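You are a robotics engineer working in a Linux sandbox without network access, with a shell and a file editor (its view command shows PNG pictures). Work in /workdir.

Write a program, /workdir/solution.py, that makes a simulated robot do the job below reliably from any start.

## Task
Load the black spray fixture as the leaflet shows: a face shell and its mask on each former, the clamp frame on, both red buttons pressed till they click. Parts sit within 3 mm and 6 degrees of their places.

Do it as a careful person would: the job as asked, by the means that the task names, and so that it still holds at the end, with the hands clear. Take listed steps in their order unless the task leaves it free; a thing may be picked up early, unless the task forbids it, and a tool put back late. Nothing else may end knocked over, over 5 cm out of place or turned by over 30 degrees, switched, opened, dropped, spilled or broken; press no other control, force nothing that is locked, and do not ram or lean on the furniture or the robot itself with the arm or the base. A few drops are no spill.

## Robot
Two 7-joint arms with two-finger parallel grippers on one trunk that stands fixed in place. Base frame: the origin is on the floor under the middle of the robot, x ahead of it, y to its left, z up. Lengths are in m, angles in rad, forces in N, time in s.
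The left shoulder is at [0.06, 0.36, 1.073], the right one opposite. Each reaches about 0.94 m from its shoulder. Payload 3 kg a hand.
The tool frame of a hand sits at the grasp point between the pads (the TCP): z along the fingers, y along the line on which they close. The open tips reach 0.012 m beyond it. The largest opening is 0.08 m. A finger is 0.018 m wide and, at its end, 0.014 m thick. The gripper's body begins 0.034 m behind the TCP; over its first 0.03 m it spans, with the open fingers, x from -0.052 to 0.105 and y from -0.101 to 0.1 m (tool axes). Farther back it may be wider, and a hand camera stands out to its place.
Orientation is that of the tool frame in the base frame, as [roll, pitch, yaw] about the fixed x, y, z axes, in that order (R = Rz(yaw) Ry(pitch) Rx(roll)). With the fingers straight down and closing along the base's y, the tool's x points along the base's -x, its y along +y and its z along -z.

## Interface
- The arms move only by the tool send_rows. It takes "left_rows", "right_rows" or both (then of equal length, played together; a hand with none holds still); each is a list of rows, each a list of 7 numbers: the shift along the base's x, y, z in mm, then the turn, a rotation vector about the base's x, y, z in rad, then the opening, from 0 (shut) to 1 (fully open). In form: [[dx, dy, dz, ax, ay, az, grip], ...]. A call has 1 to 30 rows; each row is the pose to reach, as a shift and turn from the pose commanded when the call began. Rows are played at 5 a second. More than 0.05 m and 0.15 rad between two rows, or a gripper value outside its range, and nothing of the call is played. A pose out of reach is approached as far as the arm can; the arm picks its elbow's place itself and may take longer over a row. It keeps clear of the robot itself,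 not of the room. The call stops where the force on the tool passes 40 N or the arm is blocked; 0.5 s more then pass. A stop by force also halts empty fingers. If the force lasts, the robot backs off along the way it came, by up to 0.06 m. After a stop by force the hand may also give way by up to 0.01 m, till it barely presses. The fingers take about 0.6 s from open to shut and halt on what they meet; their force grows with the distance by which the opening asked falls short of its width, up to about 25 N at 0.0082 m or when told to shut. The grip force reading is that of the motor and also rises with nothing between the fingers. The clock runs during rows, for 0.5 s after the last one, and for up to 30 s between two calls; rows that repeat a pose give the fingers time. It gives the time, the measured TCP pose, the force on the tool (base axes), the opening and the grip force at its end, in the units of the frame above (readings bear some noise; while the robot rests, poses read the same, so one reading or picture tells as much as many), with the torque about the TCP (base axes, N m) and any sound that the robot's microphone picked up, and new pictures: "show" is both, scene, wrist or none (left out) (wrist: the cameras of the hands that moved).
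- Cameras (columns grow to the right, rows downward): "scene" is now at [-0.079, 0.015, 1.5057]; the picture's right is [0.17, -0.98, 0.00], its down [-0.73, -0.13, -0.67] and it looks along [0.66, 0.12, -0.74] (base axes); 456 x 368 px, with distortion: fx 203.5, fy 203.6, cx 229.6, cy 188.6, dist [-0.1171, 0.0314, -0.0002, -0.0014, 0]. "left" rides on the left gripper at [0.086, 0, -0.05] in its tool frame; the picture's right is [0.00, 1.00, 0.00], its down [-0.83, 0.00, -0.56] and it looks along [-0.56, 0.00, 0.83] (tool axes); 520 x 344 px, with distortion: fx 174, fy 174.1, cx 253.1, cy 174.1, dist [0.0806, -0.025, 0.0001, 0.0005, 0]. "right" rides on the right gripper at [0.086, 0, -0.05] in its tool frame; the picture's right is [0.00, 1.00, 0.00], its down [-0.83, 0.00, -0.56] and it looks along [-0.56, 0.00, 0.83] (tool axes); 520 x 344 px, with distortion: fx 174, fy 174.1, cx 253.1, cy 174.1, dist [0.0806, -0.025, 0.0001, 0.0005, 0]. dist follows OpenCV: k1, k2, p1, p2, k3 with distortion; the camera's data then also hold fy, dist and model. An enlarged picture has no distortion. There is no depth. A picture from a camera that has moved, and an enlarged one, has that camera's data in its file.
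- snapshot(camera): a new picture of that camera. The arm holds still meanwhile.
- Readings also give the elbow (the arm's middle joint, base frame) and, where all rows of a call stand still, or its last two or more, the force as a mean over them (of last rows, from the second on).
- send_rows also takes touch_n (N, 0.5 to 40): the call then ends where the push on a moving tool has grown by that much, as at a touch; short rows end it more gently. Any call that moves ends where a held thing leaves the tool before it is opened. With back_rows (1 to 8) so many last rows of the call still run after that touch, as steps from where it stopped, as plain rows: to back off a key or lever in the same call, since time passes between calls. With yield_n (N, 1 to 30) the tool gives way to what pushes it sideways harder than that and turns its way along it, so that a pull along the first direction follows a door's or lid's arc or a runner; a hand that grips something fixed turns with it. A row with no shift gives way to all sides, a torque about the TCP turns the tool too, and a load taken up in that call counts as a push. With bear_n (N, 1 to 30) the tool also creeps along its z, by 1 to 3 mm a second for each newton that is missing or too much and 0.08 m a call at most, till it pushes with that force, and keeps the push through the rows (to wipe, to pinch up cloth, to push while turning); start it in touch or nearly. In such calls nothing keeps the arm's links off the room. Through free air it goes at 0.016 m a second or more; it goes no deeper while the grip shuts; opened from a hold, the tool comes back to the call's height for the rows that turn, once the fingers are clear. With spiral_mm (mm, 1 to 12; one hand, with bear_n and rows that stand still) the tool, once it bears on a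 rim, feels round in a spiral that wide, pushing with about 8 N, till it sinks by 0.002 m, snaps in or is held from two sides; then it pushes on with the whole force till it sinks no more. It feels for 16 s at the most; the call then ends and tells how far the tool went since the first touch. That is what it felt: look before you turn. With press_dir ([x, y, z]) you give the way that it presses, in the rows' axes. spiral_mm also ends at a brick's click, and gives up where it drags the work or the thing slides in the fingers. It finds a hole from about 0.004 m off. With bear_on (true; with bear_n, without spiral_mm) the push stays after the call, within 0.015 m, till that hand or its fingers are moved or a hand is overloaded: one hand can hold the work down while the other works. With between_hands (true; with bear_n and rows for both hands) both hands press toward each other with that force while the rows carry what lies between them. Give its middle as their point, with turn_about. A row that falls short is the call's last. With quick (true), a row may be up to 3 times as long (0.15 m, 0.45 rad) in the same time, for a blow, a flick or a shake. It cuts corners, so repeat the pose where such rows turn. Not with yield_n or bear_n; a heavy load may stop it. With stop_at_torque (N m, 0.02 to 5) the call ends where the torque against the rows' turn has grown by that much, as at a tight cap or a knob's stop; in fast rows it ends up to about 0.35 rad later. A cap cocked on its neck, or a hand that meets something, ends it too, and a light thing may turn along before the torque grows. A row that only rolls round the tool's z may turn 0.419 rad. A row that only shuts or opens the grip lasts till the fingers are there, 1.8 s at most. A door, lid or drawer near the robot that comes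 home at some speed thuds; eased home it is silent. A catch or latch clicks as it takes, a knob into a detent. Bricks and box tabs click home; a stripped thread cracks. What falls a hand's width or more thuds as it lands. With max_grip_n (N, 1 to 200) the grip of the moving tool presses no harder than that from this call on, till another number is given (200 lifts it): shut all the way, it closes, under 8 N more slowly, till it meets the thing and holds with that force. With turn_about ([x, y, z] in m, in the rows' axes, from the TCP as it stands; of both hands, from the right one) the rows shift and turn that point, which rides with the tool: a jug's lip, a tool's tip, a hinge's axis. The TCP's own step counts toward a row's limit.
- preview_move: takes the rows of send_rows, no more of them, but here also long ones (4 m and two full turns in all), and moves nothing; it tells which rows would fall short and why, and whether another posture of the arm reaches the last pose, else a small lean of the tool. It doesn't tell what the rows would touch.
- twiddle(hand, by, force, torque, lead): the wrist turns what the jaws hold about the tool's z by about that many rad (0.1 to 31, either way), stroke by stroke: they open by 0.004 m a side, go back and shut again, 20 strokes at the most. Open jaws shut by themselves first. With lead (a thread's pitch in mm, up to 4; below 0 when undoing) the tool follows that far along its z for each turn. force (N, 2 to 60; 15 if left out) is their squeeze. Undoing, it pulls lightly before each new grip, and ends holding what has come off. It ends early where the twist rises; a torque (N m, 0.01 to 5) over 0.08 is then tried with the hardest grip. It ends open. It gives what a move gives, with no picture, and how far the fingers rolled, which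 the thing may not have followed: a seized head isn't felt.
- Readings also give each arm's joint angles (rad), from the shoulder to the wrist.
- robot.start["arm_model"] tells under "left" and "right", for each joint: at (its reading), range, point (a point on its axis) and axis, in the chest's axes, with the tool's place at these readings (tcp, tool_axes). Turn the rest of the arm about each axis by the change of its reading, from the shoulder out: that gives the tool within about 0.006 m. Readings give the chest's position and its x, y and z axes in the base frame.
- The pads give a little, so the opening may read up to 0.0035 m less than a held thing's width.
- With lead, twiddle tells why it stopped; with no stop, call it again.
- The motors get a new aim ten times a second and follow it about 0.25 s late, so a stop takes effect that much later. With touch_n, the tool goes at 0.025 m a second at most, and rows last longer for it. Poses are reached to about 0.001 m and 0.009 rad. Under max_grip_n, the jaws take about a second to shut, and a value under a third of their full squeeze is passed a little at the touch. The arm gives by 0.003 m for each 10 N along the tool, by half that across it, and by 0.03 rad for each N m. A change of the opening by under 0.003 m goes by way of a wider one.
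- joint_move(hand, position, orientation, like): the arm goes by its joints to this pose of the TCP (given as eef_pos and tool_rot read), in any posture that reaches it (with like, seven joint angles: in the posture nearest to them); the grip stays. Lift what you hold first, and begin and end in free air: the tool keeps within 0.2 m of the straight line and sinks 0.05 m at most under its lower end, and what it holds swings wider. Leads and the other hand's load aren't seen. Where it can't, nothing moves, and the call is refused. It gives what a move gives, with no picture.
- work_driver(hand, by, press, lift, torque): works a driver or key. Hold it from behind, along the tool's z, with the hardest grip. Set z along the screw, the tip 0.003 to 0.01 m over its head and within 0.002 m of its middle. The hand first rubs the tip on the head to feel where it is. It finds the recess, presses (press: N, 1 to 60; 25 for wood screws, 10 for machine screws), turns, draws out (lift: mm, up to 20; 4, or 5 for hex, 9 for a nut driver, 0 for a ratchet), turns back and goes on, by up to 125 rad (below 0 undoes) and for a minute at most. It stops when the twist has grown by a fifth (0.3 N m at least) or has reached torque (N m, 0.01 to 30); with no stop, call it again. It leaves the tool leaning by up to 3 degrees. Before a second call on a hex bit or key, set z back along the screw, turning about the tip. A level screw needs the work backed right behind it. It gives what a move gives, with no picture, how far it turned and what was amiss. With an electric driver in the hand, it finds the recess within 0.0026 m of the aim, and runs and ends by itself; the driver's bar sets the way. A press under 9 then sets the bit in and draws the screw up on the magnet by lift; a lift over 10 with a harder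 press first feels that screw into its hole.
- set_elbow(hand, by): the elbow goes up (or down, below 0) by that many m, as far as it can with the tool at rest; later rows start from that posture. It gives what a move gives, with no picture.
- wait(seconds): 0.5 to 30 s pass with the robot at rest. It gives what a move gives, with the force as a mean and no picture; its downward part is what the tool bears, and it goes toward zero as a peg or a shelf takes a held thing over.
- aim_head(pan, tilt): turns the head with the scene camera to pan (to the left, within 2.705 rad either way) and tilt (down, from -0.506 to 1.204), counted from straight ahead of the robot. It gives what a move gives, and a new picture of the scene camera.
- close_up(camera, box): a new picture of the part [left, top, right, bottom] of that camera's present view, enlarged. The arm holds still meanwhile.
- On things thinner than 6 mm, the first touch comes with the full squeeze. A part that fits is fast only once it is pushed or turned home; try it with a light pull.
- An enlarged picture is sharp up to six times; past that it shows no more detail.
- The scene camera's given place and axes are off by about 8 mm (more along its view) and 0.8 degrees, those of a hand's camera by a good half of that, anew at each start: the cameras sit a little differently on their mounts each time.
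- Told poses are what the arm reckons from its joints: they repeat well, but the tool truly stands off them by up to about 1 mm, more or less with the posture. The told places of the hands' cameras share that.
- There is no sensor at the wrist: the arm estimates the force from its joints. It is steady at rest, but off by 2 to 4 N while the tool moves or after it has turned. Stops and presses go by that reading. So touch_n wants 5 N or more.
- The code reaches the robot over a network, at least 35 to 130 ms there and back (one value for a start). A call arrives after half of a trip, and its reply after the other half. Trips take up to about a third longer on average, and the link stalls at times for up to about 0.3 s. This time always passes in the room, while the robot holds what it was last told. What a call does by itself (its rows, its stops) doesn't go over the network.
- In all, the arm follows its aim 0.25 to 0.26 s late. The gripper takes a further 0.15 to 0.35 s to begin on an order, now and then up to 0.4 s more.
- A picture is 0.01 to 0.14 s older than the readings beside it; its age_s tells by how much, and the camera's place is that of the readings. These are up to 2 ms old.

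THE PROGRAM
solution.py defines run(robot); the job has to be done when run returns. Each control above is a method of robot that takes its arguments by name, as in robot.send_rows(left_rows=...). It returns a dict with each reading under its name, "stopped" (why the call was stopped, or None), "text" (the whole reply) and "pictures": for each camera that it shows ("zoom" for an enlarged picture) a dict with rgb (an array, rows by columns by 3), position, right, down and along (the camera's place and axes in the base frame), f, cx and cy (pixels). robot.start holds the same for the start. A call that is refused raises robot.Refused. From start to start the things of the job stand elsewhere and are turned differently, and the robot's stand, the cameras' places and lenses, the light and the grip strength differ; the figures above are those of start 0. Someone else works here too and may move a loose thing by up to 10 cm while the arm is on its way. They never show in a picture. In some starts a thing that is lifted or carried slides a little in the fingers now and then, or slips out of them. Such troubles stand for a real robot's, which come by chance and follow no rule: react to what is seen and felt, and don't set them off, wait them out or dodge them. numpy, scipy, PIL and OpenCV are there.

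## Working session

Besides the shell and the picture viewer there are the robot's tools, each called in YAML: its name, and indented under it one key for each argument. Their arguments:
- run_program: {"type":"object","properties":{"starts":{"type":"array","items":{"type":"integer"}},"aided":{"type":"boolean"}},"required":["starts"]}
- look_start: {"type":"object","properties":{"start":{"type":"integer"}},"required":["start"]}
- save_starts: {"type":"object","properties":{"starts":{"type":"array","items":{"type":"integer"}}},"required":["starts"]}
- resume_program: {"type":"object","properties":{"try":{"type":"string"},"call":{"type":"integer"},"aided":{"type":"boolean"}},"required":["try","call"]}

Start 0 reads:
clock: 0.0
left_eef_pos: [0.5997, 0.1782, 1.054]
left_tool_rot: [-3.138, 0.004, -3.136]
left_ft_force: [0.0, 0.0, 0.0]
left_moment: [0.0, 0.0, 0.0]
left_gripper_width: 0.08
left_grasp_force: 0.0
left_joint angles: [0.241, 0.079, 0.086, 2.018, -0.005, 1.042, 0.333]
left_elbow: [0.1619, 0.328, 1.3821]
right_eef_pos: [0.5235, -0.3373, 1.0696]
right_tool_rot: [3.141, -0.002, -3.141]
right_ft_force: [0.0, 0.0, 0.0]
right_moment: [0.0, 0.0, 0.0]
right_gripper_width: 0.08
right_grasp_force: 0.0
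right_joint angles: [0.026, -0.246, 0.023, 2.346, 0.005, 1.042, 0.044]
right_elbow: [0.0631, -0.3581, 1.4]
chest position: [0.0001, 0.0001, 1.0728]
chest axes: [[1.0, -0.0002, 0.0], [0.0002, 1.0, 0.0], [0.0, 0.0, 1.0]]
head pan, tilt: [0.175, 0.831]
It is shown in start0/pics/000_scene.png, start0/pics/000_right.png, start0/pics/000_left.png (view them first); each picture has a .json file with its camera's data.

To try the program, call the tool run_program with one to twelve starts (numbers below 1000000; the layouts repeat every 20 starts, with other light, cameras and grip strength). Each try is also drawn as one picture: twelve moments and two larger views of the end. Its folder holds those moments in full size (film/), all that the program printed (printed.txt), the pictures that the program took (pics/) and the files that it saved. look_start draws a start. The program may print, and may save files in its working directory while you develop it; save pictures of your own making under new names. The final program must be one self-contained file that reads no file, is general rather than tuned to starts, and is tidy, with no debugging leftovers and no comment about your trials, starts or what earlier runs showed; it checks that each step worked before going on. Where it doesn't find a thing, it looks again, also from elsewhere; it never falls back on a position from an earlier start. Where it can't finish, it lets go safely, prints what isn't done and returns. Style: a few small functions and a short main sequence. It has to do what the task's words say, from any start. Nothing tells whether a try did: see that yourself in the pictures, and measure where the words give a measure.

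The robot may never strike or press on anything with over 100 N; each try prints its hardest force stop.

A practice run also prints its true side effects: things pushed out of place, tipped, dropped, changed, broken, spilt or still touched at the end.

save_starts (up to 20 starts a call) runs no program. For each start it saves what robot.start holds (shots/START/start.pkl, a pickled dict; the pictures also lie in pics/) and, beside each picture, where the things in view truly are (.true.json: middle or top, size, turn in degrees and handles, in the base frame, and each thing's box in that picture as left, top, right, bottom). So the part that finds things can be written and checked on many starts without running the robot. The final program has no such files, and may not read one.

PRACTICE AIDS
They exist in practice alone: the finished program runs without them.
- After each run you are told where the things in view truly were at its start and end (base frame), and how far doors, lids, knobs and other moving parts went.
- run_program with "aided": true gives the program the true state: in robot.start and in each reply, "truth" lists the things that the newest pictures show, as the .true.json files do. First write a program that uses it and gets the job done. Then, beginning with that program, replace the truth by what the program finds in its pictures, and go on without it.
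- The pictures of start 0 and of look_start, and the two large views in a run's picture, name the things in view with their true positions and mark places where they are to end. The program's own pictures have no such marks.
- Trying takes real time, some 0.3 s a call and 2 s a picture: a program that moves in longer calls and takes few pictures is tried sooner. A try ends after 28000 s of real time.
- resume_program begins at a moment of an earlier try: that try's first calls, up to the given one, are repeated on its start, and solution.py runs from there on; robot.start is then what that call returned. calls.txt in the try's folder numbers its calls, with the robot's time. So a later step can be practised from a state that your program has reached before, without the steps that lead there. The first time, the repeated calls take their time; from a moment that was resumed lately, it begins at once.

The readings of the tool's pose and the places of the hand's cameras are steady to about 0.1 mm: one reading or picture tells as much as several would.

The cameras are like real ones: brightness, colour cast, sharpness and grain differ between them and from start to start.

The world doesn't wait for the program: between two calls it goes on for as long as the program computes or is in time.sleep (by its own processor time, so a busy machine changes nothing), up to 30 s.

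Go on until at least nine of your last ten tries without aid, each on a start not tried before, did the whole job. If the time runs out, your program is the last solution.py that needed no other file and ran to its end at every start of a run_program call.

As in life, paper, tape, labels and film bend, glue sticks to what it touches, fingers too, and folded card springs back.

```bash
cd /workdir; ls -laR . | head -50; cat start0/pics/*.json; nproc; python3 -c "import cv2, scipy, numpy; print(cv2.__version__, scipy.__version__, numpy.__version__)"
```

```text
.:
total 16
drwxr-xr-x  4 agent agent 4096 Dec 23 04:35 .
drwxr-xr-x 22 root  root  4096 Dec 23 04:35 ..
drwxr-xr-x  2 agent agent 4096 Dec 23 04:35 pics
drwxr-xr-x  3 agent agent 4096 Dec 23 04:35 start0

./pics:
total 8
drwxr-xr-x 2 agent agent 4096 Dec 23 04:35 .
drwxr-xr-x 4 agent agent 4096 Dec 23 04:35 ..

./start0:
total 12
drwxr-xr-x 3 agent agent 4096 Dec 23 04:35 .
drwxr-xr-x 4 agent agent 4096 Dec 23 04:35 ..
drwxr-xr-x 2 agent agent 4096 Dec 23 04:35 pics

./start0/pics:
total 776
drwxr-xr-x 2 agent agent   4096 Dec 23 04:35 .
drwxr-xr-x 3 agent agent   4096 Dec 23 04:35 ..
-rw-r--r-- 1 agent agent    272 Jan  1  1970 000_left.json
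-rw-r--r-- 1 agent agent 271695 Jan  1  1970 000_left.png
-rw-r--r-- 1 agent agent    275 Jan  1  1970 000_right.json
-rw-r--r-- 1 agent agent 270839 Jan  1  1970 000_right.png
-rw-r--r-- 1 agent agent    276 Jan  1  1970 000_scene.json
-rw-r--r-- 1 agent agent 222796 Jan  1  1970 000_scene.png
{"position": [0.5132, 0.1781, 1.1048], "right": [-0.0049, 1.0, -0.0045], "down": [0.8252, 0.0066, 0.5648], "along": [0.5648, -0.001, -0.8252], "f": 174.0, "cx": 253.1, "cy": 174.1, "fy": 174.1, "dist": [0.0806, -0.025, 0.0001, 0.0005, 0], "model": "radial", "age_s": 0.02}{"position": [0.4381, -0.3369, 1.1198], "right": [-0.0006, 1.0, -0.0014], "down": [0.8276, 0.0013, 0.5614], "along": [0.5614, -0.0008, -0.8276], "f": 174.0, "cx": 253.1, "cy": 174.1, "fy": 174.1, "dist": [0.0806, -0.025, 0.0001, 0.0005, 0], "model": "radial", "age_s": 0.049}{"position": [-0.079, 0.015, 1.5057], "right": [0.1737, -0.9848, 0.0], "down": [-0.7267, -0.1282, -0.6749], "along": [0.6646, 0.1172, -0.738], "f": 203.5, "cx": 229.6, "cy": 188.6, "fy": 203.6, "dist": [-0.1171, 0.0314, -0.0002, -0.0014, 0], "model": "radial", "age_s": 0.047}2
4.12.0 1.16.1 2.3.5
```

View /workdir/start0/pics/000_scene.png

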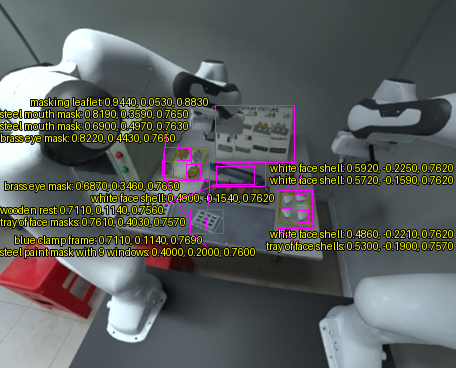

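View /workdir/start0/pics/000_right.png

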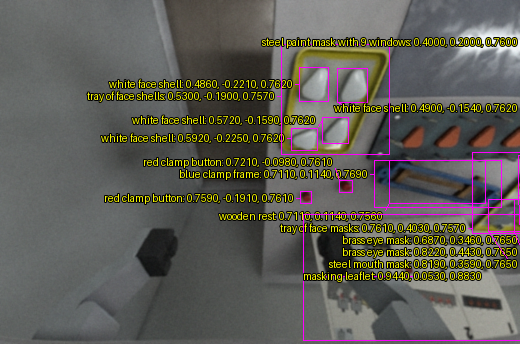

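View /workdir/start0/pics/000_left.png

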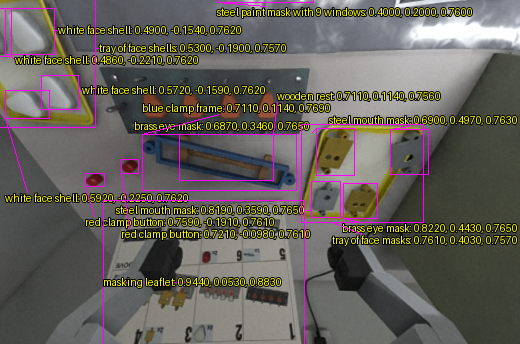

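save_starts:
  starts: [0,1,2,3,4,5,6,7,8,9,10,11,12,13,14,15,16,17,18,19]

```text
shots/0: start.pkl, pics/000_scene.true.json, pics/000_right.true.json, pics/000_left.true.json
shots/1: start.pkl, pics/000_scene.true.json, pics/000_right.true.json, pics/000_left.true.json
shots/2: start.pkl, pics/000_scene.true.json, pics/000_right.true.json, pics/000_left.true.json
shots/3: start.pkl, pics/000_scene.true.json, pics/000_right.true.json, pics/000_left.true.json
shots/4: start.pkl, pics/000_scene.true.json, pics/000_right.true.json, pics/000_left.true.json
shots/5: start.pkl, pics/000_scene.true.json, pics/000_right.true.json, pics/000_left.true.json
shots/6: start.pkl, pics/000_scene.true.json, pics/000_right.true.json, pics/000_left.true.json
shots/7: start.pkl, pics/000_scene.true.json, pics/000_right.true.json, pics/000_left.true.json
shots/8: start.pkl, pics/000_scene.true.json, pics/000_right.true.json, pics/000_left.true.json
shots/9: start.pkl, pics/000_scene.true.json, pics/000_right.true.json, pics/000_left.true.json
shots/10: start.pkl, pics/000_scene.true.json, pics/000_right.true.json, pics/000_left.true.json
shots/11: start.pkl, pics/000_scene.true.json, pics/000_right.true.json, pics/000_left.true.json
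shots/12: start.pkl, pics/000_scene.true.json, pics/000_right.true.json, pics/000_left.true.json
shots/13: start.pkl, pics/000_scene.true.json, pics/000_right.true.json, pics/000_left.true.json
shots/14: start.pkl, pics/000_scene.true.json, pics/000_right.true.json, pics/000_left.true.json
shots/15: start.pkl, pics/000_scene.true.json, pics/000_right.true.json, pics/000_left.true.json
shots/16: start.pkl, pics/000_scene.true.json, pics/000_right.true.json, pics/000_left.true.json
shots/17: start.pkl, pics/000_scene.true.json, pics/000_right.true.json, pics/000_left.true.json
shots/18: start.pkl, pics/000_scene.true.json, pics/000_right.true.json, pics/000_left.true.json
shots/19: start.pkl, pics/000_scene.true.json, pics/000_right.true.json, pics/000_left.true.json
```

```bash
cd /workdir; ls shots/0 shots/0/pics; cat shots/0/pics/000_scene.true.json; echo; cat shots/0/pics/000_left.true.json; python3 -c "
import pickle
d=pickle.load(open('shots/0/start.pkl','rb'))
for k,v in d.items():
    if k=='pictures':
        for c,p in v.items(): print(c,{a:(b if a!='rgb' else b.shape) for a,b in p.items()})
    else: print(k,v)
"
```

```text
shots/0:
pics
start.pkl

shots/0/pics:
000_left.json
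000_left.png
000_left.true.json
000_right.json
000_right.png
000_right.true.json
000_scene.json
000_scene.png
000_scene.true.json
{"time_s": 0.0, "things": [{"name": "white face shell", "centre": [0.49, -0.154, 0.762], "size": [0.044, 0.05, 0.017], "yaw": -82.0, "tilt": 0, "foot_top_z": [0.754, 0.771], "box": [281, 208, 291, 219]}, {"name": "brass eye mask", "centre": [0.687, 0.346, 0.765], "size": [0.053, 0.097, 0.022], "yaw": -100.0, "tilt": 0, "foot_top_z": [0.754, 0.776], "box": [186, 164, 200, 179]}, {"name": "white face shell", "centre": [0.486, -0.221, 0.762], "size": [0.044, 0.05, 0.017], "yaw": -109.0, "tilt": 0, "foot_top_z": [0.754, 0.771], "box": [297, 210, 308, 222]}, {"name": "brass eye mask", "centre": [0.822, 0.443, 0.765], "size": [0.053, 0.097, 0.022], "yaw": -94.0, "tilt": 0, "foot_top_z": [0.754, 0.776], "box": [177, 148, 190, 160]}, {"name": "white face shell", "centre": [0.572, -0.159, 0.762], "size": [0.044, 0.05, 0.017], "yaw": -102.0, "tilt": 0, "foot_top_z": [0.754, 0.771], "box": [283, 195, 293, 205]}, {"name": "steel mouth mask", "centre": [0.69, 0.497, 0.763], "size": [0.053, 0.097, 0.022], "yaw": 110.0, "tilt": 3, "foot_top_z": [0.749, 0.777], "box": [162, 161, 173, 175]}, {"name": "white face shell", "centre": [0.592, -0.225, 0.762], "size": [0.044, 0.05, 0.017], "yaw": 1.0, "tilt": 0, "foot_top_z": [0.754, 0.771], "box": [295, 194, 307, 203]}, {"name": "steel mouth mask", "centre": [0.819, 0.359, 0.765], "size": [0.053, 0.097, 0.022], "yaw": -90.0, "tilt": 0, "foot_top_z": [0.754, 0.776], "box": [191, 149, 203, 163]}, {"name": "blue clamp frame", "centre": [0.711, 0.114, 0.769], "size": [0.33, 0.062, 0.014], "yaw": -105.0, "tilt": 0, "foot_top_z": [0.762, 0.776], "box": [209, 161, 265, 186]}, {"name": "red clamp button", "centre": [0.759,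 -0.191, 0.761], "size": [0.024, 0.024, 0.022], "yaw": 125.0, "tilt": 0, "foot_top_z": [0.75, 0.772]}, {"name": "red clamp button", "centre": [0.721, -0.098, 0.761], "size": [0.024, 0.024, 0.022], "yaw": -111.0, "tilt": 0, "foot_top_z": [0.75, 0.772]}, {"name": "wooden rest", "centre": [0.711, 0.114, 0.756], "size": [0.196, 0.08, 0.012], "yaw": -105.0, "tilt": 0, "foot_top_z": [0.75, 0.762], "box": [216, 166, 254, 184]}, {"name": "tray of face shells", "centre": [0.53, -0.19, 0.757], "size": [0.155, 0.19, 0.014], "yaw": -94.0, "tilt": 0, "foot_top_z": [0.75, 0.764], "box": [277, 190, 312, 228]}, {"name": "steel paint mask with 9 windows", "centre": [0.4, 0.2, 0.76], "size": [0.12, 0.09, 0.014], "yaw": -104.0, "tilt": 0, "foot_top_z": [0.753, 0.767], "box": [190, 209, 223, 233]}, {"name": "tray of face masks", "centre": [0.761, 0.403, 0.757], "size": [0.19, 0.26, 0.014], "yaw": -92.0, "tilt": 0, "foot_top_z": [0.75, 0.764], "box": [164, 147, 209, 180]}, {"name": "masking leaflet", "centre": [0.944, 0.053, 0.883], "size": [0.42, 0.193, 0.265], "yaw": -86.0, "tilt": 0, "foot_top_z": [0.75, 1.015], "box": [215, 105, 294, 162]}]}
{"time_s": 0.0, "things": [{"name": "white face shell", "centre": [0.49, -0.154, 0.762], "size": [0.044, 0.05, 0.017], "yaw": -82.0, "tilt": 0, "foot_top_z": [0.754, 0.771], "box": [5, 8, 54, 54]}, {"name": "brass eye mask", "centre": [0.687, 0.346, 0.765], "size": [0.053, 0.097, 0.022], "yaw": -100.0, "tilt": 0, "foot_top_z": [0.754, 0.776], "box": [316, 128, 354, 175]}, {"name": "white face shell", "centre": [0.486, -0.221, 0.762], "size": [0.044, 0.05, 0.017], "yaw": -109.0, "tilt": 0, "foot_top_z": [0.754, 0.771], "box": [-30, 8, 11, 56]}, {"name": "brass eye mask", "centre": [0.822, 0.443, 0.765], "size": [0.053, 0.097, 0.022], "yaw": -94.0, "tilt":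 0, "foot_top_z": [0.754, 0.776], "box": [343, 183, 377, 218]}, {"name": "white face shell", "centre": [0.572, -0.159, 0.762], "size": [0.044, 0.05, 0.017], "yaw": -102.0, "tilt": 0, "foot_top_z": [0.754, 0.771], "box": [41, 75, 78, 109]}, {"name": "steel mouth mask", "centre": [0.69, 0.497, 0.763], "size": [0.053, 0.097, 0.022], "yaw": 110.0, "tilt": 3, "foot_top_z": [0.749, 0.777], "box": [390, 129, 428, 174]}, {"name": "white face shell", "centre": [0.592, -0.225, 0.762], "size": [0.044, 0.05, 0.017], "yaw": 1.0, "tilt": 0, "foot_top_z": [0.754, 0.771], "box": [5, 90, 49, 118]}, {"name": "steel mouth mask", "centre": [0.819, 0.359, 0.765], "size": [0.053, 0.097, 0.022], "yaw": -90.0, "tilt": 0, "foot_top_z": [0.754, 0.776], "box": [311, 181, 340, 217]}, {"name": "blue clamp frame", "centre": [0.711, 0.114, 0.769], "size": [0.33, 0.062, 0.014], "yaw": -105.0, "tilt": 0, "foot_top_z": [0.762, 0.776], "box": [142, 134, 296, 190]}, {"name": "red clamp button", "centre": [0.759, -0.191, 0.761], "size": [0.024, 0.024, 0.022], "yaw": 125.0, "tilt": 0, "foot_top_z": [0.75, 0.772], "box": [85, 173, 104, 186]}, {"name": "red clamp button", "centre": [0.721, -0.098, 0.761], "size": [0.024, 0.024, 0.022], "yaw": -111.0, "tilt": 0, "foot_top_z": [0.75, 0.772], "box": [121, 159, 138, 173]}, {"name": "wooden rest", "centre": [0.711, 0.114, 0.756], "size": [0.196, 0.08, 0.012], "yaw": -105.0, "tilt": 0, "foot_top_z": [0.75, 0.762], "box": [179, 134, 273, 180]}, {"name": "tray of face shells", "centre": [0.53, -0.19, 0.757], "size": [0.155, 0.19, 0.014], "yaw": -94.0, "tilt": 0, "foot_top_z": [0.75, 0.764], "box": [-42, -24, 95, 127]}, {"name": "steel paint mask with 9 windows", "centre": [0.4, 0.2, 0.76], "size": [0.12, 0.09, 0.014], "yaw": -104.0, "tilt": 0, "foot_top_z": [0.753, 0.767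], "box": [217, -30, 313, 2]}, {"name": "tray of face masks", "centre": [0.761, 0.403, 0.757], "size": [0.19, 0.26, 0.014], "yaw": -92.0, "tilt": 0, "foot_top_z": [0.75, 0.764], "box": [301, 124, 423, 222]}, {"name": "masking leaflet", "centre": [0.944, 0.053, 0.883], "size": [0.42, 0.193, 0.265], "yaw": -86.0, "tilt": 0, "foot_top_z": [0.75, 1.015], "box": [103, 200, 304, 367]}]}stopped None
text clock: 0.0
left_eef_pos: [0.5997, 0.1782, 1.054]
left_tool_rot: [-3.138, 0.004, -3.136]
left_ft_force: [0.0, 0.0, 0.0]
left_moment: [0.0, 0.0, 0.0]
left_gripper_width: 0.08
left_grasp_force: 0.0
left_joint angles: [0.241, 0.079, 0.086, 2.018, -0.005, 1.042, 0.333]
left_elbow: [0.1619, 0.328, 1.3821]
right_eef_pos: [0.5235, -0.3373, 1.0696]
right_tool_rot: [3.141, -0.002, -3.141]
right_ft_force: [0.0, 0.0, 0.0]
right_moment: [0.0, 0.0, 0.0]
right_gripper_width: 0.08
right_grasp_force: 0.0
right_joint angles: [0.026, -0.246, 0.023, 2.346, 0.005, 1.042, 0.044]
right_elbow: [0.0631, -0.3581, 1.4]
chest position: [0.0001, 0.0001, 1.0728]
chest axes: [[1.0, -0.0002, 0.0], [0.0002, 1.0, 0.0], [0.0, 0.0, 1.0]]
head pan, tilt: [0.175, 0.831]
clock 0.0
left_eef_pos [0.5997, 0.1782, 1.054]
left_tool_rot [-3.138, 0.004, -3.136]
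left_ft_force [0.0, 0.0, 0.0]
left_moment [0.0, 0.0, 0.0]
left_gripper_width 0.08
left_grasp_force 0.0
left_joint angles [0.241, 0.079, 0.086, 2.018, -0.005, 1.042, 0.333]
left_elbow [0.1619, 0.328, 1.3821]
right_eef_pos [0.5235, -0.3373, 1.0696]
right_tool_rot [3.141, -0.002, -3.141]
right_ft_force [0.0, 0.0, 0.0]
right_moment [0.0, 0.0, 0.0]
right_gripper_width 0.08
right_grasp_force 0.0
right_joint angles [0.026, -0.246, 0.023, 2.346, 0.005, 1.042, 0.044]
right_elbow [0.0631, -0.3581, 1.4]
chest position [0.0001, 0.0001, 1.0728]
chest axes [[1.0, -0.0002, 0.0], [0.0002, 1.0, 0.0], [0.0, 0.0, 1.0]]
head pan, tilt [0.175, 0.831]
scene {'position': array([-0.079 ,  0.015 ,  1.5057]), 'right': array([ 0.1737, -0.9848,  0.    ]), 'down': array([-0.7267, -0.1282, -0.6749]), 'along': array([ 0.6646,  0.1172, -0.738 ]), 'f': 203.5, 'cx': 229.6, 'cy': 188.6, 'fy': 203.6, 'dist': array([-0.1171,  0.0314, -0.0002, -0.0014,  0.    ]), 'model': 'radial', 'age_s': 0.047, 'rgb': (368, 456, 3)}
right {'position': array([ 0.4381, -0.3369,  1.1198]), 'right': array([-6.0e-04,  1.0e+00, -1.4e-03]), 'down': array([0.8276, 0.0013, 0.5614]), 'along': array([ 5.614e-01, -8.000e-04, -8.276e-01]), 'f': 174.0, 'cx': 253.1, 'cy': 174.1, 'fy': 174.1, 'dist': array([ 0.0806, -0.025 ,  0.0001,  0.0005,  0.    ]), 'model': 'radial', 'age_s': 0.049, 'rgb': (344, 520, 3)}
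left {'position': array([0.5132, 0.1781, 1.1048]), 'right': array([-0.0049,  1.    , -0.0045]), 'down': array([0.8252, 0.0066, 0.5648]), 'along': array([ 0.5648, -0.001 , -0.8252]), 'f': 174.0, 'cx': 253.1, 'cy': 174.1, 'fy': 174.1, 'dist': array([ 0.0806, -0.025 ,  0.0001,  0.0005,  0.    ]), 'model': 'radial', 'age_s': 0.02, 'rgb': (344, 520, 3)}
arm_model {'left': {'at': [0.23998, 0.07854, 0.0857, 2.0176, -0.00524, 1.04179, 0.33336], 'range': [[-2.86234, 2.86234], [-1.72788, 1.72788], [-2.86234, 2.86234], [0.10472, 3.03687], [-2.86234, 2.86234], [-0.57596, 3.12414], [-3.64774, 2.07694]], 'point': [[0.06, 0.36, 0.0], [0.06, 0.36, 0.0], [0.0841, 0.3541, 0.315], [0.162, 0.3278, 0.3086], [0.5157, 0.2075, 0.1875], [0.5157, 0.2075, 0.1875], [0.5994, 0.1788, 0.0808]], 'axis': [[0.0, 0.0, -1.0], [0.2377, 0.9713, 0.0], [-0.0762, 0.0186, -0.9969], [0.3198, 0.9475, -0.0067], [-0.8188, 0.2799, 0.5012], [0.3223, 0.9466, -0.0022], [-0.003, 0.0034, 1.0]], 'slides': [False, False, False, False, False, False, False], 'tcp': [0.5997, 0.1785, -0.0192], 'tool_axes': [[-1.0, -0.0052, -0.003], [-0.0052, 1.0, -0.0034], [0.003, -0.0034, -1.0]]}, 'right': {'at': [0.02601, -0.24557, 0.02199, 2.34642, 0.00576, 1.04196, 0.04363], 'range': [[-2.86234, 2.86234], [-1.72788, 1.72788], [-2.86234, 2.86234], [0.10472, 3.03687], [-2.86234, 2.86234], [-0.57596, 3.12414], [-3.64774, 2.07694]], 'point': [[0.06, -0.36, 0.0], [0.06, -0.36, 0.0], [-0.0168, -0.362, 0.3065], [0.0631, -0.3581, 0.3266], [0.4357, -0.3411, 0.2036], [0.4357, -0.3411, 0.2036], [0.5235, -0.3372, 0.0965]], 'axis': [[0.0, 0.0, 1.0], [-0.0261, 0.9997, 0.0], [-0.2431, -0.0063, 0.97], [-0.0474, 0.9989, -0.0054], [0.862, 0.0382, -0.5055], [-0.0445, 0.999, -0.0004], [-0.0012, -0.0004, -1.0]], 'slides': [False, False, False, False, False, False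, False], 'tcp': [0.5234, -0.3372, -0.0035], 'tool_axes': [[-1.0, -0.0008, 0.0012], [-0.0008, 1.0, -0.0004], [-0.0012, -0.0004, -1.0]]}}
```

```bash
cd /workdir; mkdir -p dev; cat > dev/sheet.py <<'E'
import pickle, numpy as np, cv2, sys
for cam in ['scene']:
    ims=[]
    for s in range(20):
        d=pickle.load(open(f'shots/{s}/start.pkl','rb'))
        im=d['pictures'][cam]['rgb'][80:280,120:360]
        im=cv2.resize(im,None,fx=1.6,fy=1.6,interpolation=cv2.INTER_CUBIC)
        cv2.putText(im,str(s),(5,20),0,0.7,(255,255,0),2)
        ims.append(im)
    sh=np.vstack([np.hstack(ims[i*5:i*5+5]) for i in range(4)])
    cv2.imwrite(f'dev/sheet_{cam}.png',sh[...,::-1])
E
python3 dev/sheet.py
cat > dev/truths.py <<'E'
import json,glob,pickle
for s in range(20):
    seen={}
    for f in glob.glob(f'shots/{s}/pics/*.true.json'):
        for t in json.load(open(f))['things']:
            seen[(t['name'],tuple(t['centre']))]=t
    d=pickle.load(open(f'shots/{s}/start.pkl','rb'))
    print('START',s,d['left_eef_pos'],d['right_eef_pos'],d['chest position'],d['head pan, tilt'])
    for k in sorted(seen): 
        t=seen[k];print('   ',t['name'],t['centre'],t['size'],t['yaw'],t['tilt'],t['foot_top_z'])
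E
python3 dev/truths.py > dev/truths.txt; head -120 dev/truths.txt
```

```text
START 0 [0.5997, 0.1782, 1.054] [0.5235, -0.3373, 1.0696] [0.0001, 0.0001, 1.0728] [0.175, 0.831]
    blue clamp frame [0.711, 0.114, 0.769] [0.33, 0.062, 0.014] -105.0 0 [0.762, 0.776]
    brass eye mask [0.687, 0.346, 0.765] [0.053, 0.097, 0.022] -100.0 0 [0.754, 0.776]
    brass eye mask [0.822, 0.443, 0.765] [0.053, 0.097, 0.022] -94.0 0 [0.754, 0.776]
    masking leaflet [0.944, 0.053, 0.883] [0.42, 0.193, 0.265] -86.0 0 [0.75, 1.015]
    red clamp button [0.721, -0.098, 0.761] [0.024, 0.024, 0.022] -111.0 0 [0.75, 0.772]
    red clamp button [0.759, -0.191, 0.761] [0.024, 0.024, 0.022] 125.0 0 [0.75, 0.772]
    steel mouth mask [0.69, 0.497, 0.763] [0.053, 0.097, 0.022] 110.0 3 [0.749, 0.777]
    steel mouth mask [0.819, 0.359, 0.765] [0.053, 0.097, 0.022] -90.0 0 [0.754, 0.776]
    steel paint mask with 9 windows [0.4, 0.2, 0.76] [0.12, 0.09, 0.014] -104.0 0 [0.753, 0.767]
    tray of face masks [0.761, 0.403, 0.757] [0.19, 0.26, 0.014] -92.0 0 [0.75, 0.764]
    tray of face shells [0.53, -0.19, 0.757] [0.155, 0.19, 0.014] -94.0 0 [0.75, 0.764]
    white face shell [0.486, -0.221, 0.762] [0.044, 0.05, 0.017] -109.0 0 [0.754, 0.771]
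    white face shell [0.49, -0.154, 0.762] [0.044, 0.05, 0.017] -82.0 0 [0.754, 0.771]
    white face shell [0.572, -0.159, 0.762] [0.044, 0.05, 0.017] -102.0 0 [0.754, 0.771]
    white face shell [0.592, -0.225, 0.762] [0.044, 0.05, 0.017] 1.0 0 [0.754, 0.771]
    wooden rest [0.711, 0.114, 0.756] [0.196, 0.08, 0.012] -105.0 0 [0.75, 0.762]
START 1 [0.6171, 0.144, 1.0848] [0.5513, -0.3324, 1.0783] [0.0, -0.0, 1.0729] [0.138, 0.82]
    blue clamp frame [0.723, 0.095, 0.769] [0.33, 0.062, 0.014] -97.0 0 [0.762, 0.776]
    brass eye mask [0.61, 0.399, 0.765] [0.053, 0.097, 0.022] -90.0 0 [0.754, 0.776]
    brass eye mask [0.732, 0.478, 0.765] [0.053, 0.097, 0.022] -95.0 0 [0.754, 0.776]
    masking leaflet [0.91, -0.013, 0.883] [0.42, 0.193, 0.265] -89.0 0 [0.75, 1.015]
    red clamp button [0.696, -0.117, 0.761] [0.024, 0.024, 0.022] 49.0 0 [0.75, 0.772]
    red clamp button [0.759, -0.238, 0.761] [0.024, 0.024, 0.022] 69.0 0 [0.75, 0.772]
    steel mouth mask [0.614, 0.483, 0.765] [0.053, 0.097, 0.022] -96.0 0 [0.754, 0.776]
    steel mouth mask [0.728, 0.394, 0.765] [0.053, 0.097, 0.022] -91.0 0 [0.754, 0.776]
    steel paint mask with 9 windows [0.4, 0.2, 0.76] [0.12, 0.09, 0.014] -104.0 0 [0.753, 0.767]
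    tray of face masks [0.671, 0.438, 0.757] [0.19, 0.26, 0.014] -93.0 0 [0.75, 0.764]
    tray of face shells [0.549, -0.18, 0.757] [0.155, 0.19, 0.014] -92.0 0 [0.75, 0.764]
    white face shell [0.505, -0.212, 0.762] [0.044, 0.05, 0.017] -107.0 0 [0.754, 0.771]
    white face shell [0.508, -0.144, 0.762] [0.044, 0.05, 0.017] -80.0 0 [0.754, 0.771]
    white face shell [0.587, -0.215, 0.762] [0.044, 0.05, 0.017] -72.0 0 [0.754, 0.771]
    white face shell [0.59, -0.147, 0.762] [0.044, 0.05, 0.017] -100.0 0 [0.754, 0.771]
    wooden rest [0.723, 0.095, 0.756] [0.196, 0.08, 0.012] -97.0 0 [0.75, 0.762]
START 2 [0.5931, 0.1038, 1.0711] [0.4484, -0.3145, 1.0556] [-0.0001, 0.0002, 1.0731] [0.11, 0.852]
    blue clamp frame [0.679, 0.132, 0.769] [0.33, 0.062, 0.014] -82.0 0 [0.762, 0.776]
    brass eye mask [0.508, 0.35, 0.762] [0.053, 0.097, 0.022] -159.0 3 [0.749, 0.775]
    brass eye mask [0.688, 0.475, 0.765] [0.053, 0.097, 0.022] -87.0 0 [0.754, 0.776]
    masking leaflet [0.883, 0.066, 0.883] [0.42, 0.193, 0.265] -90.0 0 [0.75, 1.015]
    red clamp button [0.737, -0.068, 0.761] [0.024, 0.024, 0.022] -44.0 0 [0.75, 0.772]
    red clamp button [0.759, -0.195, 0.761] [0.024, 0.024, 0.022] 167.0 0 [0.75, 0.772]
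    steel mouth mask [0.57, 0.465, 0.765] [0.053, 0.097, 0.022] -88.0 0 [0.754, 0.776]
    steel mouth mask [0.695, 0.391, 0.765] [0.053, 0.097, 0.022] -83.0 0 [0.754, 0.776]
    steel paint mask with 9 windows [0.35, 0.2, 0.76] [0.12, 0.09, 0.014] -104.0 0 [0.753, 0.767]
    tray of face shells [0.512, -0.188, 0.757] [0.155, 0.19, 0.014] -80.0 0 [0.75, 0.764]
    white face shell [0.45, -0.156, 0.762] [0.044, 0.05, 0.017] 39.0 0 [0.754, 0.771]
    white face shell [0.477, -0.228, 0.762] [0.044, 0.05, 0.017] -95.0 0 [0.754, 0.771]
    white face shell [0.546, -0.147, 0.762] [0.044, 0.05, 0.017] -88.0 0 [0.754, 0.771]
    white face shell [0.558, -0.215, 0.762] [0.044, 0.05, 0.017] -60.0 0 [0.754, 0.771]
    wooden rest [0.679, 0.132, 0.756] [0.196, 0.08, 0.012] -82.0 0 [0.75, 0.762]
START 3 [0.6408, 0.1065, 1.0749] [0.5085, -0.3972, 1.1103] [-0.0002, 0.0001, 1.073] [0.122, 0.834]
    blue clamp frame [0.727, 0.08, 0.769] [0.33, 0.062, 0.014] -94.0 0 [0.762, 0.776]
    brass eye mask [0.64, 0.377, 0.765] [0.053, 0.097, 0.022] -74.0 0 [0.754, 0.776]
    brass eye mask [0.737, 0.484, 0.765] [0.053, 0.097, 0.022] -79.0 0 [0.754, 0.776]
    masking leaflet [0.911, -0.051, 0.883] [0.42, 0.193, 0.265] -85.0 0 [0.75, 1.015]
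    red clamp button [0.703, -0.226, 0.761] [0.024, 0.024, 0.022] -143.0 0 [0.75, 0.772]
    red clamp button [0.754, -0.236, 0.761] [0.024, 0.024, 0.022] 46.0 0 [0.75, 0.772]
    steel mouth mask [0.622, 0.459, 0.765] [0.053, 0.097, 0.022] -80.0 0 [0.754, 0.776]
    steel mouth mask [0.755, 0.402, 0.765] [0.053, 0.097, 0.022] -75.0 0 [0.754, 0.776]
    steel paint mask with 9 windows [0.4, 0.2, 0.76] [0.12, 0.09, 0.014] -104.0 0 [0.753, 0.767]
    tray of face shells [0.567, -0.188, 0.757] [0.155, 0.19, 0.014] -93.0 0 [0.75, 0.764]
    white face shell [0.501, -0.147, 0.762] [0.044, 0.05, 0.017] -15.0 0 [0.754, 0.771]
    white face shell [0.523, -0.219, 0.762] [0.044, 0.05, 0.017] -108.0 0 [0.754, 0.771]
    white face shell [0.605, -0.225, 0.762] [0.044, 0.05, 0.017] -73.0 0 [0.754, 0.771]
    white face shell [0.609, -0.156, 0.762] [0.044, 0.05, 0.017] -101.0 0 [0.754, 0.771]
    wooden rest [0.727, 0.08, 0.756] [0.196, 0.08, 0.012] -94.0 0 [0.75, 0.762]
START 4 [0.5204, 0.1635, 1.0568] [0.5159, -0.3149, 1.0839] [-0.0001, -0.0, 1.0729] [0.164, 0.836]
    blue clamp frame [0.697, 0.125, 0.769] [0.33, 0.062, 0.014] -91.0 0 [0.762, 0.776]
    brass eye mask [0.613, 0.398, 0.765] [0.053, 0.097, 0.022] -87.0 0 [0.754, 0.776]
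    brass eye mask [0.732, 0.481, 0.765] [0.053, 0.097, 0.022] -92.0 0 [0.754, 0.776]
    red clamp button [0.692, -0.077, 0.761] [0.024, 0.024, 0.022] -128.0 0 [0.75, 0.772]
    red clamp button [0.696, -0.231, 0.761] [0.024, 0.024, 0.022] 137.0 0 [0.75, 0.772]
    steel mouth mask [0.597, 0.515, 0.765] [0.053, 0.097, 0.022] -86.0 0 [0.754, 0.776]
    steel mouth mask [0.747, 0.393, 0.765] [0.053, 0.097, 0.022] -88.0 0 [0.754, 0.776]
    steel paint mask with 15 windows [0.41, 0.45, 0.761] [0.16, 0.1, 0.016] -84.0 0 [0.753, 0.769]
    steel paint mask with 9 windows [0.4, 0.2, 0.76] [0.12, 0.09, 0.014] -104.0 0 [0.753, 0.767]
    tray of face masks [0.673, 0.439, 0.757] [0.19, 0.26, 0.014] -90.0 0 [0.75, 0.764]
    tray of face shells [0.551, -0.195, 0.757] [0.155, 0.19, 0.014] -90.0 0 [0.75, 0.764]
    white face shell [0.509, -0.229, 0.762] [0.044, 0.05, 0.017] -105.0 0 [0.754, 0.771]
    white face shell [0.509, -0.161, 0.762] [0.044, 0.05, 0.017] -78.0 0 [0.754, 0.771]
    white face shell [0.591, -0.229, 0.762] [0.044, 0.05, 0.017] -70.0 0 [0.754, 0.771]
    white face shell [0.591, -0.161, 0.762] [0.044, 0.05, 0.017] -98.0 0 [0.754, 0.771]
    wooden rest [0.697, 0.125, 0.756] [0.196, 0.08, 0.012] -91.0 0 [0.75, 0.762]
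START 5 [0.5105, 0.1016, 1.0299] [0.5511, -0.3121, 1.043] [-0.0001, 0.0001, 1.073] [0.098, 0.843]
    blue clamp frame [0.724, 0.113, 0.769] [0.33, 0.062, 0.014] -91.0 0 [0.762, 0.776]
    brass eye mask [0.661, 0.368, 0.765] [0.053, 0.097, 0.022] -91.0 0 [0.754, 0.776]
    brass eye mask [0.785, 0.442, 0.765] [0.053, 0.097, 0.022] -96.0 0 [0.754, 0.776]
    red clamp button [0.705, -0.226, 0.761] [0.024, 0.024, 0.022] 179.0 0 [0.75, 0.772]
    red clamp button [0.708, -0.145, 0.761] [0.024, 0.024, 0.022] -96.0 0 [0.75, 0.772]
    steel mouth mask [0.667, 0.451, 0.765] [0.053, 0.097, 0.022] -97.0 0 [0.754, 0.776]
    steel mouth mask [0.779, 0.359, 0.765] [0.053, 0.097, 0.022] -92.0 0 [0.754, 0.776]
    steel paint mask with 15 windows [0.41, 0.45, 0.761] [0.16, 0.1, 0.016] -84.0 0 [0.753, 0.769]
    steel paint mask with 9 windows [0.4, 0.2, 0.76] [0.12, 0.09, 0.014] -104.0 0 [0.753, 0.767]
    tray of face shells [0.516, -0.189, 0.757] [0.155, 0.19, 0.014] -80.0 0 [0.75, 0.764]
    white face shell [0.469, -0.164, 0.762] [0.044, 0.05, 0.017] -68.0 0 [0.754, 0.771]
    white face shell [0.481, -0.23, 0.762] [0.044, 0.05, 0.017] -95.0 0 [0.754, 0.771]
    white face shell [0.55, -0.149, 0.762] [0.044, 0.05, 0.017] -88.0 0 [0.754, 0.771]
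    white face shell [0.562, -0.216, 0.762] [0.044, 0.05, 0.017] -60.0 0 [0.754, 0.771]
    wooden rest [0.724, 0.113, 0.756] [0.196, 0.08, 0.012] -91.0 0 [0.75, 0.762]
START 6 [0.5684, 0.1789, 1.1063] [0.6117, -0.3256, 1.0483] [0.0, 0.0, 1.073] [-0.026, 0.819]
    blue clamp frame [0.695, 0.1, 0.769] [0.33, 0.062, 0.014] -90.0 0 [0.762, 0.776]
    brass eye mask [0.597, 0.383, 0.765] [0.053, 0.097, 0.022] -92.0 0 [0.754, 0.776]
    brass eye mask [0.721, 0.456, 0.765] [0.053, 0.097, 0.022] -97.0 0 [0.754, 0.776]
    red clamp button [0.71, -0.12, 0.761] [0.024, 0.024, 0.022] 109.0 0 [0.75, 0.772]
    red clamp button [0.804, -0.179, 0.761] [0.024, 0.024, 0.022] 179.0 0 [0.75, 0.772]Traceback (most recent call last):
  File "/workdir/dev/truths.py", line 10, in <module>
    t=seen[k];print('   ',t['name'],t['centre'],t['size'],t['yaw'],t['tilt'],t['foot_top_z'])
                                                ~^^^^^^^^
KeyError: 'size'
```

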